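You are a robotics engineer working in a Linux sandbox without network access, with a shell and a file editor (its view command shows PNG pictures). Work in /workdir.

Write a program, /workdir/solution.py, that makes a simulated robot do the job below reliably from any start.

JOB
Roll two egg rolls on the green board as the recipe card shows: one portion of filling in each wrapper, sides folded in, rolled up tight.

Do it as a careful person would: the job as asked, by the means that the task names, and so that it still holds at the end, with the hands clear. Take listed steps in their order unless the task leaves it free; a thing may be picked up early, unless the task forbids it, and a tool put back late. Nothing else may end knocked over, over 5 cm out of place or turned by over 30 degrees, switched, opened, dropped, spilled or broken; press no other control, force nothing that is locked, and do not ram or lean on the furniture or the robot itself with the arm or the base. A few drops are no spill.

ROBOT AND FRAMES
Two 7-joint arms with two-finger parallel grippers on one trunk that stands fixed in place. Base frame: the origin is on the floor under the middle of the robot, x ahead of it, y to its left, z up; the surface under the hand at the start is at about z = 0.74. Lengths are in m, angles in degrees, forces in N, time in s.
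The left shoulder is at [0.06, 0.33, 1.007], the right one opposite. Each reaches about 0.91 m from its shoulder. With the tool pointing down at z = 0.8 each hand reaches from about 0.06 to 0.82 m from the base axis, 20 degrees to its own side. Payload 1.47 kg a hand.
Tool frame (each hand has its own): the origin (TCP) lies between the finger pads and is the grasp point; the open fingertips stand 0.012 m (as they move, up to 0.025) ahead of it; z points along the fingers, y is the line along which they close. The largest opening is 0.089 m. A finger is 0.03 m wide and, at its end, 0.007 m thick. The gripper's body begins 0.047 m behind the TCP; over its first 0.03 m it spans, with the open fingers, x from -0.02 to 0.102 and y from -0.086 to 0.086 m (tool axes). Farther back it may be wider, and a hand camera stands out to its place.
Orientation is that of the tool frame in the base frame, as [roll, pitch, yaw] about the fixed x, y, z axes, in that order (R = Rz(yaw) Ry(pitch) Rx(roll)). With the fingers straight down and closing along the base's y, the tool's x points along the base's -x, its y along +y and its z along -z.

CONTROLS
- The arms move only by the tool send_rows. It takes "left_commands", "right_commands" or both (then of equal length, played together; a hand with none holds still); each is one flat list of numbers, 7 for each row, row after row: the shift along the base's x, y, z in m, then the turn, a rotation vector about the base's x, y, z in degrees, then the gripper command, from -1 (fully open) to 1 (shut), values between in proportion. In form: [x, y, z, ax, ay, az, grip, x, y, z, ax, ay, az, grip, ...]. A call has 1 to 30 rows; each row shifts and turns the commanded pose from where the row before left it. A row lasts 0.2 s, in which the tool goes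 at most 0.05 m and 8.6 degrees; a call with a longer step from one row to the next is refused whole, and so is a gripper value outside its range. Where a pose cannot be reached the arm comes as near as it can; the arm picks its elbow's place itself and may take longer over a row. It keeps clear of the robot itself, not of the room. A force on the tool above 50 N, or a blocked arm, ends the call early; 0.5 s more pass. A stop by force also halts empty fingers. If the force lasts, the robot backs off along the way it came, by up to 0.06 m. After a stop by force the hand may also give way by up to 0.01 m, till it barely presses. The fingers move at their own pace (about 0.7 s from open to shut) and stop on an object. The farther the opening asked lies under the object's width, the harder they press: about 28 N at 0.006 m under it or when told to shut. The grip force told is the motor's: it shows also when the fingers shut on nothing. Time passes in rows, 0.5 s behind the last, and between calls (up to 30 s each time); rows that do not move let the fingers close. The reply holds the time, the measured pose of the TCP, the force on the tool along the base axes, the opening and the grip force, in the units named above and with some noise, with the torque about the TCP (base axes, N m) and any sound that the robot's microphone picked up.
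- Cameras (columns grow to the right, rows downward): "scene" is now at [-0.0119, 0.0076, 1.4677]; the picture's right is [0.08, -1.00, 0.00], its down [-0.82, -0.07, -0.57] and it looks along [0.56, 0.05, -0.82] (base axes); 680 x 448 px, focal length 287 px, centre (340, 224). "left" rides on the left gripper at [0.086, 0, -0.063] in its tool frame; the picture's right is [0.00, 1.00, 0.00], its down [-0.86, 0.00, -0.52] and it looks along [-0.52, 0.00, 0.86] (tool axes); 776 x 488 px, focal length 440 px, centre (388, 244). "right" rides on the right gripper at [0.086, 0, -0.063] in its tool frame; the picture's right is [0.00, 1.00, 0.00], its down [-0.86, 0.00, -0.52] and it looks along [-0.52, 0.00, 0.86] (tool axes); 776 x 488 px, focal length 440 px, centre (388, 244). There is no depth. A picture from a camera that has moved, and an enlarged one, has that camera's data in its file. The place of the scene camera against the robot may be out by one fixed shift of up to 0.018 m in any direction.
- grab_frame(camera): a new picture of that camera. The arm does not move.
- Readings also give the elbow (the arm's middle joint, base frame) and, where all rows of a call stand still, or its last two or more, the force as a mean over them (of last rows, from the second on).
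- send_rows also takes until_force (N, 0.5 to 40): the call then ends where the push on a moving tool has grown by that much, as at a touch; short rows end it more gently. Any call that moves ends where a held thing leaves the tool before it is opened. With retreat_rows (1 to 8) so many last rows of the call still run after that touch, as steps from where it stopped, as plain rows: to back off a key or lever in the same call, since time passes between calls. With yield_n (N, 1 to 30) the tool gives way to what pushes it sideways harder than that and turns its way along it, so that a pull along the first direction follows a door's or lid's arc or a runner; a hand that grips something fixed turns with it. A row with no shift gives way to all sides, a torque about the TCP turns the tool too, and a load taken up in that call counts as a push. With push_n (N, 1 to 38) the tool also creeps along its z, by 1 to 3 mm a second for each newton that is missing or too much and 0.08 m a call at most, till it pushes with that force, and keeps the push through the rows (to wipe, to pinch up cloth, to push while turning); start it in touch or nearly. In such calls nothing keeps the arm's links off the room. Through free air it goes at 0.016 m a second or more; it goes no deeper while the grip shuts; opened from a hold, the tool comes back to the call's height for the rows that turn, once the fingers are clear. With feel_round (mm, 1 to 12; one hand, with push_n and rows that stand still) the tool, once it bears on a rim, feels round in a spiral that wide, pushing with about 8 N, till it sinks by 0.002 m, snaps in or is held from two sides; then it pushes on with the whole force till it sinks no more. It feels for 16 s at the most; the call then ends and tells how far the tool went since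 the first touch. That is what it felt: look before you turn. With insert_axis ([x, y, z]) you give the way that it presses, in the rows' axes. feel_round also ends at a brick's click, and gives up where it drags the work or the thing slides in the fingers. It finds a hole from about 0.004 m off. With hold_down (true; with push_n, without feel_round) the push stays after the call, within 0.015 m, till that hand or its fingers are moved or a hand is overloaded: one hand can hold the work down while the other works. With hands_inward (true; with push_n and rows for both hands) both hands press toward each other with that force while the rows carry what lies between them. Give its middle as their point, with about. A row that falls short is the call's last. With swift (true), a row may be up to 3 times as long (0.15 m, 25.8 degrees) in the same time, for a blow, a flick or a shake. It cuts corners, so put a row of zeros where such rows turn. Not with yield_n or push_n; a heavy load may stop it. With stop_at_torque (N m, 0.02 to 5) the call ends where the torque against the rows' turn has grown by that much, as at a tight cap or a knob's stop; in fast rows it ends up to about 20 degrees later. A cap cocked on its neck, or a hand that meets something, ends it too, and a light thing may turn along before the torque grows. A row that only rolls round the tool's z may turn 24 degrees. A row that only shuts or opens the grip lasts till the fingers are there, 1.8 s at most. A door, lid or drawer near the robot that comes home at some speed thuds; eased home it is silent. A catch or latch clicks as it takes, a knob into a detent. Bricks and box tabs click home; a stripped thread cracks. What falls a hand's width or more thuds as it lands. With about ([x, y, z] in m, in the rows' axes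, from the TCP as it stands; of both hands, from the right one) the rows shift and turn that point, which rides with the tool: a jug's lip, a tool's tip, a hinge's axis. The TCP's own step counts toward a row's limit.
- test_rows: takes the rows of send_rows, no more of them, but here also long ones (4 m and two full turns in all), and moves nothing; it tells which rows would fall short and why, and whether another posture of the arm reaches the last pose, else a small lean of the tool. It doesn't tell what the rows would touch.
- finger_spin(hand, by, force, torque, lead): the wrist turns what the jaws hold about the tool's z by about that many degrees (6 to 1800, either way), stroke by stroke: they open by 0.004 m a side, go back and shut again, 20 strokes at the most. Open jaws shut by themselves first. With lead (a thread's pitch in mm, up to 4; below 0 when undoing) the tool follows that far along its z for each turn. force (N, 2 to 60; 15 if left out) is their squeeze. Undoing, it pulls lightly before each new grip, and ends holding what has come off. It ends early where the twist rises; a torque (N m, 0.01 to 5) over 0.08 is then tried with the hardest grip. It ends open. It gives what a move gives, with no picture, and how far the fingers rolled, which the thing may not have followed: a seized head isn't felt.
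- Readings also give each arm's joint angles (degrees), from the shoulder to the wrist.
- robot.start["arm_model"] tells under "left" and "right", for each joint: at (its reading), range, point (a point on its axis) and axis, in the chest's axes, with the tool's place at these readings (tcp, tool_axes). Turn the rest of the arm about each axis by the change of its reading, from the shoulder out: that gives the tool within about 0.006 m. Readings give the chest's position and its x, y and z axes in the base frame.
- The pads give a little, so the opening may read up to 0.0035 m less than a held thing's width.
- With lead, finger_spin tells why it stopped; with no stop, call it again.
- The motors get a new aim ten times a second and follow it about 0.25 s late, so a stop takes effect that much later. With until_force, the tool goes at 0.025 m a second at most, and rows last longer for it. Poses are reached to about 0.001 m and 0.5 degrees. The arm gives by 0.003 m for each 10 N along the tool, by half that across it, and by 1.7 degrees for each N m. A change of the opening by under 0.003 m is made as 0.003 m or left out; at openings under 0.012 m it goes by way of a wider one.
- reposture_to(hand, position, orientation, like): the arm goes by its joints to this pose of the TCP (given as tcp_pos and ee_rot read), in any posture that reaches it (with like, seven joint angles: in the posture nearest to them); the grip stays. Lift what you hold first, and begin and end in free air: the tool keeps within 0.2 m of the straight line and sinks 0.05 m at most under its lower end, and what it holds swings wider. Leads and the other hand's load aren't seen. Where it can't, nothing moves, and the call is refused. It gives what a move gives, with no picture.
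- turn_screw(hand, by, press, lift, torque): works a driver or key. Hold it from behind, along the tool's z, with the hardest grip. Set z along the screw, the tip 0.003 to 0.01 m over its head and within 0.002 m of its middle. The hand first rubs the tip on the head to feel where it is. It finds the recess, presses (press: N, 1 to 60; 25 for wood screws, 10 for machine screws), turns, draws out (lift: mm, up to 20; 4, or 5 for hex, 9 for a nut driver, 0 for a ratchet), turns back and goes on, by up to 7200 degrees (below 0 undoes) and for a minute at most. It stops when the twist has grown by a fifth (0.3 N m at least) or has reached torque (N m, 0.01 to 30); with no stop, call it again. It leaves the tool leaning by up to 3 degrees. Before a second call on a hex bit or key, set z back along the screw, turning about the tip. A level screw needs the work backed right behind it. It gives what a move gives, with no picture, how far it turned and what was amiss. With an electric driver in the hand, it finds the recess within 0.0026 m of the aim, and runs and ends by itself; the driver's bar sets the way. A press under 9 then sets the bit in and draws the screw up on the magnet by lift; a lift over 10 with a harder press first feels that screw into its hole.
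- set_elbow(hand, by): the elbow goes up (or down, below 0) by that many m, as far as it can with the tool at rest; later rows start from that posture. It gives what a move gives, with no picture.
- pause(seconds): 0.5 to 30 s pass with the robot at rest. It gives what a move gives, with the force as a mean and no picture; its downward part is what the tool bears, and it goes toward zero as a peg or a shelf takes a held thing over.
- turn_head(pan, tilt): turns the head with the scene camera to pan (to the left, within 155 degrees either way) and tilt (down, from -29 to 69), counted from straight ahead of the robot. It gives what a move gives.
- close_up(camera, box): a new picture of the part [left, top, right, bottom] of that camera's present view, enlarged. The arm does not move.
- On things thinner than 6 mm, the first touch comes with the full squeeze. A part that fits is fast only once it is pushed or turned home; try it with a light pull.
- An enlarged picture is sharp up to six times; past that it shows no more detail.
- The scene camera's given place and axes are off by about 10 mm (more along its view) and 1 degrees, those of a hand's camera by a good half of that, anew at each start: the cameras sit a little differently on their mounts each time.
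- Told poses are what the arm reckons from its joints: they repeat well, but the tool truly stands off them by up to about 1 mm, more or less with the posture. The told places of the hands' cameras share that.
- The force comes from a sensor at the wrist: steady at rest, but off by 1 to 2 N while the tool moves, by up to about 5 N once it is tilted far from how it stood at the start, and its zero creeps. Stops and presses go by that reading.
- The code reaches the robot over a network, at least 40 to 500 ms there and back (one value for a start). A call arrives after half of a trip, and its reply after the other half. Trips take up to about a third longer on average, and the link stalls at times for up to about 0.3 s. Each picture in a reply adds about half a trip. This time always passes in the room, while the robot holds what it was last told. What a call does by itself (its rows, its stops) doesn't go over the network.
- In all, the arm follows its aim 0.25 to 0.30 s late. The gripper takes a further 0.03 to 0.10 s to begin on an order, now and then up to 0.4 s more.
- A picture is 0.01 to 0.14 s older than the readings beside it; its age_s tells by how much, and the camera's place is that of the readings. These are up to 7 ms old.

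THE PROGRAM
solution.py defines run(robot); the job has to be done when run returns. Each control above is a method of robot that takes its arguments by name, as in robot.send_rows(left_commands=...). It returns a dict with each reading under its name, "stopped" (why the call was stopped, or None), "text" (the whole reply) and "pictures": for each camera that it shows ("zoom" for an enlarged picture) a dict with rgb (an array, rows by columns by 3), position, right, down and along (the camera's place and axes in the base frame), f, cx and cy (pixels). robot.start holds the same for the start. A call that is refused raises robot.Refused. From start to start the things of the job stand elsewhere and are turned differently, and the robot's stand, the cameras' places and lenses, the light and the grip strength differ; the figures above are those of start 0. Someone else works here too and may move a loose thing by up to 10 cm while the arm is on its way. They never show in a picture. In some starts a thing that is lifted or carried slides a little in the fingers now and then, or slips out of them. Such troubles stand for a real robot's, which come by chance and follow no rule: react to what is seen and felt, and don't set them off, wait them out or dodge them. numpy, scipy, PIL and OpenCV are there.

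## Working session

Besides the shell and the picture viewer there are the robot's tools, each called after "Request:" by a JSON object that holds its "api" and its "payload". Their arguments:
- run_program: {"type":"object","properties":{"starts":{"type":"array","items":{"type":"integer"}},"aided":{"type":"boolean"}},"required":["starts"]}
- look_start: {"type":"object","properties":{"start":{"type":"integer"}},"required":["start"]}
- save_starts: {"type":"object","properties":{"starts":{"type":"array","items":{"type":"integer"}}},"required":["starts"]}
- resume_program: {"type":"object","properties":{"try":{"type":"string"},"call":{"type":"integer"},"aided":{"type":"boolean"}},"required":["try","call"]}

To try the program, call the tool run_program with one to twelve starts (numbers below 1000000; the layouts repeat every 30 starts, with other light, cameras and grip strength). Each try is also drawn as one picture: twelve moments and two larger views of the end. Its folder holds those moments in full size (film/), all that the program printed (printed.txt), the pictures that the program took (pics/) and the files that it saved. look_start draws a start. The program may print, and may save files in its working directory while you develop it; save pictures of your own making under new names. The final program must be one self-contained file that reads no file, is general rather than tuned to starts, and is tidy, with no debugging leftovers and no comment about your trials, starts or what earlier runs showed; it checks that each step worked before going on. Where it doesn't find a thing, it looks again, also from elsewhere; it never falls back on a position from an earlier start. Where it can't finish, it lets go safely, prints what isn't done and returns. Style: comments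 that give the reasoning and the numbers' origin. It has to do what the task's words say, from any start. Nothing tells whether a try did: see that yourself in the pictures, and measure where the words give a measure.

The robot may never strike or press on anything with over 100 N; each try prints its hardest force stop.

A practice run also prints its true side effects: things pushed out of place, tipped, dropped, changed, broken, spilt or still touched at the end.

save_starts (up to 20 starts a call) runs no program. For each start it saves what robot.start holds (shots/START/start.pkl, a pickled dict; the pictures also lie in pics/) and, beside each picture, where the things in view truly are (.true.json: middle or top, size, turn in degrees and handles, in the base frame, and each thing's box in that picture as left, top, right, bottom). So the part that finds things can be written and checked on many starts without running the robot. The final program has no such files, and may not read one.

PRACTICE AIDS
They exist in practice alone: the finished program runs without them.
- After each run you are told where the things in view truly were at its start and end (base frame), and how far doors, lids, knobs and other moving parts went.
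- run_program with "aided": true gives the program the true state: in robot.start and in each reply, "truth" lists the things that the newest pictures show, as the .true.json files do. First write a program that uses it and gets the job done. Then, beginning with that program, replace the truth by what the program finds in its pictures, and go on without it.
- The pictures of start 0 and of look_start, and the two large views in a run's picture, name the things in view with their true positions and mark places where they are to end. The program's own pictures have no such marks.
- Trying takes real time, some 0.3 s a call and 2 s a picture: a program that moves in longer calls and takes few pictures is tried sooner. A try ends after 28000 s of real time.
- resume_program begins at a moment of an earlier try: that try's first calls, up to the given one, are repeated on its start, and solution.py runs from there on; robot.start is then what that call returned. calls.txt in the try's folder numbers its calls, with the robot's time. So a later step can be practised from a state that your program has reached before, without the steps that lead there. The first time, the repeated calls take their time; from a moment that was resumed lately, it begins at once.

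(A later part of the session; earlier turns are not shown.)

Request:
{"api": "run_program", "payload": {"starts": [7,37,67,97,127,157,187,217,247], "aided": true}}

```text
start 7: the program ran to its end; ended at 89 s after 42 calls; force stops 0; side effects: none; picture: runs/017_start7/film.png
truly, at the start (base frame, m): square wrapper middle [0.482, 0.239, 0.753], its own corners [[0.375, 0.348, 0.753], [0.373, 0.133, 0.753], [0.588, 0.13, 0.753], [0.59, 0.345, 0.753]], 100% lying open; square wrapper middle [0.479, -0.011, 0.753], its own corners [[0.373, 0.098, 0.753], [0.371, -0.117, 0.753], [0.586, -0.12, 0.753], [0.588, 0.095, 0.753]], 100% lying open; pork filling portion middle [0.499, -0.268, 0.756], turned -78.0 degrees; pork filling portion middle [0.568, -0.253, 0.756], turned -78.0 degrees; square filling dish middle [0.534, -0.261, 0.746], turned -78.0 degrees; green rolling board middle [0.481, 0.114, 0.746], turned -91.0 degrees; mini egg roll middle [0.51, -0.51, 0.757], turned 0.0 degrees; mini egg roll middle [0.39, -0.51, 0.757], turned 0.0 degrees; mini egg roll middle [0.51, -0.562, 0.757], turned 0.0 degrees; recipe card middle [0.783, 0.137, 0.873], turned -86.0 degrees; mini egg roll middle [0.39, -0.562, 0.757], turned 0.0 degrees; small baking sheet middle [0.45, -0.588, 0.745], turned -90.0 degrees; mini egg roll middle [0.51, -0.614, 0.757], turned 0.0 degrees; mini egg roll middle [0.39, -0.614, 0.757], turned 0.0 degrees
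truly, at the end (base frame, m): square wrapper middle [0.482, 0.239, 0.753], its own corners [[0.375, 0.348, 0.753], [0.373, 0.133, 0.753], [0.588, 0.13, 0.753], [0.59, 0.345, 0.753]], 100% lying open; square wrapper middle [0.484, -0.013, 0.76], its own corners [[0.395, -0.007, 0.776], [0.44, 0.001, 0.786], [0.587, -0.015, 0.755], [0.584, -0.02, 0.757]], 50% lying open; pork filling portion middle [0.432, -0.012, 0.765], turned -79.0 degrees; pork filling portion middle [0.568, -0.253, 0.756], turned -78.0 degrees; green rolling board middle [0.481, 0.114, 0.746], turned -91.0 degrees; square filling dish middle [0.534, -0.261, 0.746], turned -78.0 degrees; recipe card middle [0.783, 0.137, 0.873], turned -86.0 degrees

start 37: the program ran to its end; ended at 87 s after 41 calls; force stops 0; side effects: none; picture: runs/017_start37/film.png
truly, at the start (base frame, m): square wrapper middle [0.482, 0.239, 0.753], its own corners [[0.375, 0.348, 0.753], [0.373, 0.133, 0.753], [0.588, 0.13, 0.753], [0.59, 0.345, 0.753]], 100% lying open; square wrapper middle [0.479, -0.011, 0.753], its own corners [[0.373, 0.098, 0.753], [0.371, -0.117, 0.753], [0.586, -0.12, 0.753], [0.588, 0.095, 0.753]], 100% lying open; pork filling portion middle [0.499, -0.268, 0.756], turned -78.0 degrees; pork filling portion middle [0.568, -0.253, 0.756], turned -78.0 degrees; green rolling board middle [0.481, 0.114, 0.746], turned -91.0 degrees; square filling dish middle [0.534, -0.261, 0.746], turned -78.0 degrees; recipe card middle [0.783, 0.137, 0.873], turned -86.0 degrees
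truly, at the end (base frame, m): square wrapper middle [0.482, 0.239, 0.753], its own corners [[0.375, 0.348, 0.753], [0.373, 0.133, 0.753], [0.588, 0.13, 0.753], [0.59, 0.345, 0.753]], 100% lying open; square wrapper middle [0.48, -0.017, 0.76], its own corners [[0.385, -0.008, 0.761], [0.379, -0.036, 0.806], [0.58, -0.007, 0.755], [0.583, -0.025, 0.756]], 50% lying open; pork filling portion middle [0.426, -0.016, 0.765], turned -94.0 degrees; pork filling portion middle [0.568, -0.253, 0.756], turned -78.0 degrees; green rolling board middle [0.481, 0.114, 0.746], turned -91.0 degrees; square filling dish middle [0.534, -0.261, 0.746], turned -78.0 degrees; recipe card middle [0.783, 0.137, 0.873], turned -86.0 degrees

start 67: the program ran to its end; ended at 92 s after 41 calls; force stops 0; side effects: none; picture: runs/017_start67/film.png
truly, at the start (base frame, m): square wrapper middle [0.482, 0.239, 0.753], its own corners [[0.375, 0.348, 0.753], [0.373, 0.133, 0.753], [0.588, 0.13, 0.753], [0.59, 0.345, 0.753]], 100% lying open; square wrapper middle [0.479, -0.011, 0.753], its own corners [[0.373, 0.098, 0.753], [0.371, -0.117, 0.753], [0.586, -0.12, 0.753], [0.588, 0.095, 0.753]], 100% lying open; pork filling portion middle [0.499, -0.268, 0.756], turned -78.0 degrees; pork filling portion middle [0.568, -0.253, 0.756], turned -78.0 degrees; square filling dish middle [0.534, -0.261, 0.746], turned -78.0 degrees; green rolling board middle [0.481, 0.114, 0.746], turned -91.0 degrees; mini egg roll middle [0.39, -0.51, 0.757], turned 0.0 degrees; recipe card middle [0.783, 0.137, 0.873], turned -86.0 degrees; mini egg roll middle [0.51, -0.51, 0.757], turned 0.0 degrees
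truly, at the end (base frame, m): square wrapper middle [0.482, 0.239, 0.753], its own corners [[0.375, 0.348, 0.753], [0.373, 0.133, 0.753], [0.588, 0.13, 0.753], [0.59, 0.345, 0.753]], 100% lying open; square wrapper middle [0.479, -0.015, 0.758], its own corners [[0.382, -0.009, 0.757], [0.381, -0.022, 0.76], [0.58, -0.008, 0.755], [0.582, -0.02, 0.757]], 51% lying open; pork filling portion middle [0.424, -0.015, 0.765], turned -92.0 degrees; pork filling portion middle [0.568, -0.253, 0.756], turned -78.0 degrees; green rolling board middle [0.481, 0.114, 0.746], turned -91.0 degrees; square filling dish middle [0.534, -0.261, 0.746], turned -78.0 degrees; recipe card middle [0.783, 0.137, 0.873], turned -86.0 degrees

start 97: the program ran to its end; ended at 85 s after 42 calls; force stops 0; side effects: none; picture: runs/017_start97/film.png
truly, at the start (base frame, m): square wrapper middle [0.482, 0.239, 0.753], its own corners [[0.375, 0.348, 0.753], [0.373, 0.133, 0.753], [0.588, 0.13, 0.753], [0.59, 0.345, 0.753]], 100% lying open; square wrapper middle [0.479, -0.011, 0.753], its own corners [[0.373, 0.098, 0.753], [0.371, -0.117, 0.753], [0.586, -0.12, 0.753], [0.588, 0.095, 0.753]], 100% lying open; pork filling portion middle [0.499, -0.268, 0.756], turned -78.0 degrees; pork filling portion middle [0.568, -0.253, 0.756], turned -78.0 degrees; green rolling board middle [0.481, 0.114, 0.746], turned -91.0 degrees; square filling dish middle [0.534, -0.261, 0.746], turned -78.0 degrees; mini egg roll middle [0.39, -0.51, 0.757], turned 0.0 degrees; mini egg roll middle [0.51, -0.51, 0.757], turned 0.0 degrees; recipe card middle [0.783, 0.137, 0.873], turned -86.0 degrees; mini egg roll middle [0.39, -0.562, 0.757], turned 0.0 degrees;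 mini egg roll middle [0.51, -0.562, 0.757], turned 0.0 degrees; small baking sheet middle [0.45, -0.588, 0.745], turned -90.0 degrees; mini egg roll middle [0.39, -0.614, 0.757], turned 0.0 degrees; mini egg roll middle [0.51, -0.614, 0.757], turned 0.0 degrees
truly, at the end (base frame, m): square wrapper middle [0.482, 0.239, 0.753], its own corners [[0.375, 0.348, 0.753], [0.373, 0.133, 0.753], [0.588, 0.13, 0.753], [0.59, 0.345, 0.753]], 100% lying open; square wrapper middle [0.487, -0.019, 0.76], its own corners [[0.416, -0.016, 0.774], [0.386, -0.046, 0.813], [0.586, -0.023, 0.755], [0.59, -0.031, 0.757]], 51% lying open; pork filling portion middle [0.434, -0.014, 0.765], turned -93.0 degrees; pork filling portion middle [0.568, -0.253, 0.756], turned -78.0 degrees; green rolling board middle [0.481, 0.114, 0.746], turned -91.0 degrees; square filling dish middle [0.534, -0.261, 0.746], turned -78.0 degrees; recipe card middle [0.783, 0.137, 0.873], turned -86.0 degrees

start 127: the program ran to its end; ended at 136 s after 84 calls; force stops 0; side effects: none; picture: runs/017_start127/film.png
truly, at the start (base frame, m): square wrapper middle [0.482, 0.239, 0.753], its own corners [[0.375, 0.348, 0.753], [0.373, 0.133, 0.753], [0.588, 0.13, 0.753], [0.59, 0.345, 0.753]], 100% lying open; square wrapper middle [0.479, -0.011, 0.753], its own corners [[0.373, 0.098, 0.753], [0.371, -0.117, 0.753], [0.586, -0.12, 0.753], [0.588, 0.095, 0.753]], 100% lying open; pork filling portion middle [0.499, -0.268, 0.756], turned -78.0 degrees; pork filling portion middle [0.568, -0.253, 0.756], turned -78.0 degrees; square filling dish middle [0.534, -0.261, 0.746], turned -78.0 degrees; green rolling board middle [0.481, 0.114, 0.746], turned -91.0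 degrees; mini egg roll middle [0.51, -0.51, 0.757], turned 0.0 degrees; mini egg roll middle [0.39, -0.51, 0.757], turned 0.0 degrees; mini egg roll middle [0.51, -0.562, 0.757], turned 0.0 degrees; mini egg roll middle [0.39, -0.562, 0.757], turned 0.0 degrees
truly, at the end (base frame, m): square wrapper middle [0.482, 0.239, 0.753], its own corners [[0.375, 0.348, 0.753], [0.373, 0.133, 0.753], [0.588, 0.13, 0.753], [0.59, 0.345, 0.753]], 100% lying open; square wrapper middle [0.654, -0.018, 0.755], its own corners [[0.677, -0.007, 0.747], [0.686, -0.029, 0.753], [0.7, -0.005, 0.752], [0.702, -0.007, 0.755]], 24% lying open; pork filling portion middle [0.568, -0.253, 0.756], turned -78.0 degrees; green rolling board middle [0.481, 0.114, 0.746], turned -91.0 degrees; recipe card middle [0.783, 0.137, 0.873], turned -86.0 degrees; square filling dish middle [0.534, -0.261, 0.746], turned -78.0 degrees

start 157: the program ran to its end; ended at 134 s after 79 calls; force stops 0; side effects: none; picture: runs/017_start157/film.png
truly, at the start (base frame, m): square wrapper middle [0.482, 0.239, 0.753], its own corners [[0.375, 0.348, 0.753], [0.373, 0.133, 0.753], [0.588, 0.13, 0.753], [0.59, 0.345, 0.753]], 100% lying open; square wrapper middle [0.479, -0.011, 0.753], its own corners [[0.373, 0.098, 0.753], [0.371, -0.117, 0.753], [0.586, -0.12, 0.753], [0.588, 0.095, 0.753]], 100% lying open; pork filling portion middle [0.499, -0.268, 0.756], turned -78.0 degrees; pork filling portion middle [0.568, -0.253, 0.756], turned -78.0 degrees; green rolling board middle [0.481, 0.114, 0.746], turned -91.0 degrees; square filling dish middle [0.534, -0.261, 0.746], turned -78.0 degrees; recipe card middle [0.783, 0.137, 0.873], turned -86.0 degrees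; mini egg roll middle [0.39, -0.51, 0.757], turned 0.0 degrees; mini egg roll middle [0.51, -0.51, 0.757], turned 0.0 degrees
truly, at the end (base frame, m): square wrapper middle [0.482, 0.239, 0.753], its own corners [[0.375, 0.348, 0.753], [0.373, 0.133, 0.753], [0.588, 0.13, 0.753], [0.59, 0.345, 0.753]], 100% lying open; square wrapper middle [0.639, -0.013, 0.759], its own corners [[0.654, 0.008, 0.752], [0.683, -0.014, 0.754], [0.674, 0.03, 0.744], [0.68, 0.029, 0.747]], 27% lying open; pork filling portion middle [0.568, -0.253, 0.756], turned -78.0 degrees; green rolling board middle [0.481, 0.114, 0.746], turned -91.0 degrees; recipe card middle [0.783, 0.137, 0.873], turned -86.0 degrees; square filling dish middle [0.534, -0.261, 0.746], turned -78.0 degrees

start 187: the program ran to its end; ended at 131 s after 85 calls; force stops 0; side effects: square wrapper1 is still touched; picture: runs/017_start187/film.png
truly, at the start (base frame, m): square wrapper middle [0.482, 0.239, 0.753], its own corners [[0.375, 0.348, 0.753], [0.373, 0.133, 0.753], [0.588, 0.13, 0.753], [0.59, 0.345, 0.753]], 100% lying open; square wrapper middle [0.479, -0.011, 0.753], its own corners [[0.373, 0.098, 0.753], [0.371, -0.117, 0.753], [0.586, -0.12, 0.753], [0.588, 0.095, 0.753]], 100% lying open; pork filling portion middle [0.499, -0.268, 0.756], turned -78.0 degrees; pork filling portion middle [0.568, -0.253, 0.756], turned -78.0 degrees; square filling dish middle [0.534, -0.261, 0.746], turned -78.0 degrees; green rolling board middle [0.481, 0.114, 0.746], turned -91.0 degrees; mini egg roll middle [0.51, -0.51, 0.757], turned 0.0 degrees; mini egg roll middle [0.39, -0.51, 0.757], turned 0.0 degrees; recipe card middle [0.783, 0.137, 0.873], turned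 -86.0 degrees; mini egg roll middle [0.51, -0.562, 0.757], turned 0.0 degrees; mini egg roll middle [0.39, -0.562, 0.757], turned 0.0 degrees; small baking sheet middle [0.45, -0.588, 0.745], turned -90.0 degrees
truly, at the end (base frame, m): square wrapper middle [0.482, 0.239, 0.753], its own corners [[0.375, 0.348, 0.753], [0.373, 0.133, 0.753], [0.588, 0.13, 0.753], [0.59, 0.345, 0.753]], 100% lying open; square wrapper middle [0.642, -0.021, 0.757], its own corners [[0.656, -0.019, 0.743], [0.651, -0.034, 0.746], [0.694, -0.006, 0.743], [0.692, -0.005, 0.744]], 25% lying open; pork filling portion middle [0.568, -0.253, 0.756], turned -78.0 degrees; green rolling board middle [0.481, 0.114, 0.746], turned -91.0 degrees; recipe card middle [0.783, 0.137, 0.873], turned -86.0 degrees; square filling dish middle [0.534, -0.261, 0.746], turned -78.0 degrees

start 217: the program ran to its end; ended at 123 s after 75 calls; force stops 0; side effects: none; picture: runs/017_start217/film.png
truly, at the start (base frame, m): square wrapper middle [0.482, 0.239, 0.753], its own corners [[0.375, 0.348, 0.753], [0.373, 0.133, 0.753], [0.588, 0.13, 0.753], [0.59, 0.345, 0.753]], 100% lying open; square wrapper middle [0.479, -0.011, 0.753], its own corners [[0.373, 0.098, 0.753], [0.371, -0.117, 0.753], [0.586, -0.12, 0.753], [0.588, 0.095, 0.753]], 100% lying open; pork filling portion middle [0.499, -0.268, 0.756], turned -78.0 degrees; pork filling portion middle [0.568, -0.253, 0.756], turned -78.0 degrees; green rolling board middle [0.481, 0.114, 0.746], turned -91.0 degrees; square filling dish middle [0.534, -0.261, 0.746], turned -78.0 degrees; recipe card middle [0.783, 0.137, 0.873], turned -86.0 degrees; mini egg roll middle [0.39, -0.51, 0.757], turned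 0.0 degrees; mini egg roll middle [0.51, -0.51, 0.757], turned 0.0 degrees
truly, at the end (base frame, m): square wrapper middle [0.482, 0.239, 0.753], its own corners [[0.375, 0.348, 0.753], [0.373, 0.133, 0.753], [0.588, 0.13, 0.753], [0.59, 0.345, 0.753]], 100% lying open; square wrapper middle [0.65, -0.033, 0.756], its own corners [[0.636, -0.025, 0.748], [0.682, -0.121, 0.741], [0.687, -0.012, 0.743], [0.685, -0.009, 0.743]], 23% lying open; pork filling portion middle [0.568, -0.253, 0.756], turned -78.0 degrees; green rolling board middle [0.481, 0.114, 0.746], turned -91.0 degrees; recipe card middle [0.783, 0.137, 0.873], turned -86.0 degrees; square filling dish middle [0.534, -0.261, 0.746], turned -78.0 degrees

start 247: the program ran to its end; ended at 88 s after 42 calls; force stops 0; side effects: none; picture: runs/017_start247/film.png
truly, at the start (base frame, m): square wrapper middle [0.482, 0.239, 0.753], its own corners [[0.375, 0.348, 0.753], [0.373, 0.133, 0.753], [0.588, 0.13, 0.753], [0.59, 0.345, 0.753]], 100% lying open; square wrapper middle [0.479, -0.011, 0.753], its own corners [[0.373, 0.098, 0.753], [0.371, -0.117, 0.753], [0.586, -0.12, 0.753], [0.588, 0.095, 0.753]], 100% lying open; pork filling portion middle [0.499, -0.268, 0.756], turned -78.0 degrees; pork filling portion middle [0.568, -0.253, 0.756], turned -78.0 degrees; green rolling board middle [0.481, 0.114, 0.746], turned -91.0 degrees; square filling dish middle [0.534, -0.261, 0.746], turned -78.0 degrees; recipe card middle [0.783, 0.137, 0.873], turned -86.0 degrees
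truly, at the end (base frame, m): square wrapper middle [0.482, 0.239, 0.753], its own corners [[0.375, 0.348, 0.753], [0.373, 0.133, 0.753], [0.588, 0.13, 0.753], [0.59, 0.345, 0.753]], 100% lying open; square wrapper middle [0.481, -0.019, 0.76], its own corners [[0.38, -0.002, 0.797], [0.386, -0.021, 0.756], [0.584, -0.016, 0.755], [0.582, -0.03, 0.756]], 51% lying open; pork filling portion middle [0.43, -0.017, 0.765], turned -91.0 degrees; pork filling portion middle [0.568, -0.253, 0.756], turned -78.0 degrees; green rolling board middle [0.481, 0.114, 0.746], turned -91.0 degrees; square filling dish middle [0.534, -0.261, 0.746], turned -78.0 degrees; recipe card middle [0.783, 0.137, 0.873], turned -86.0 degrees
```

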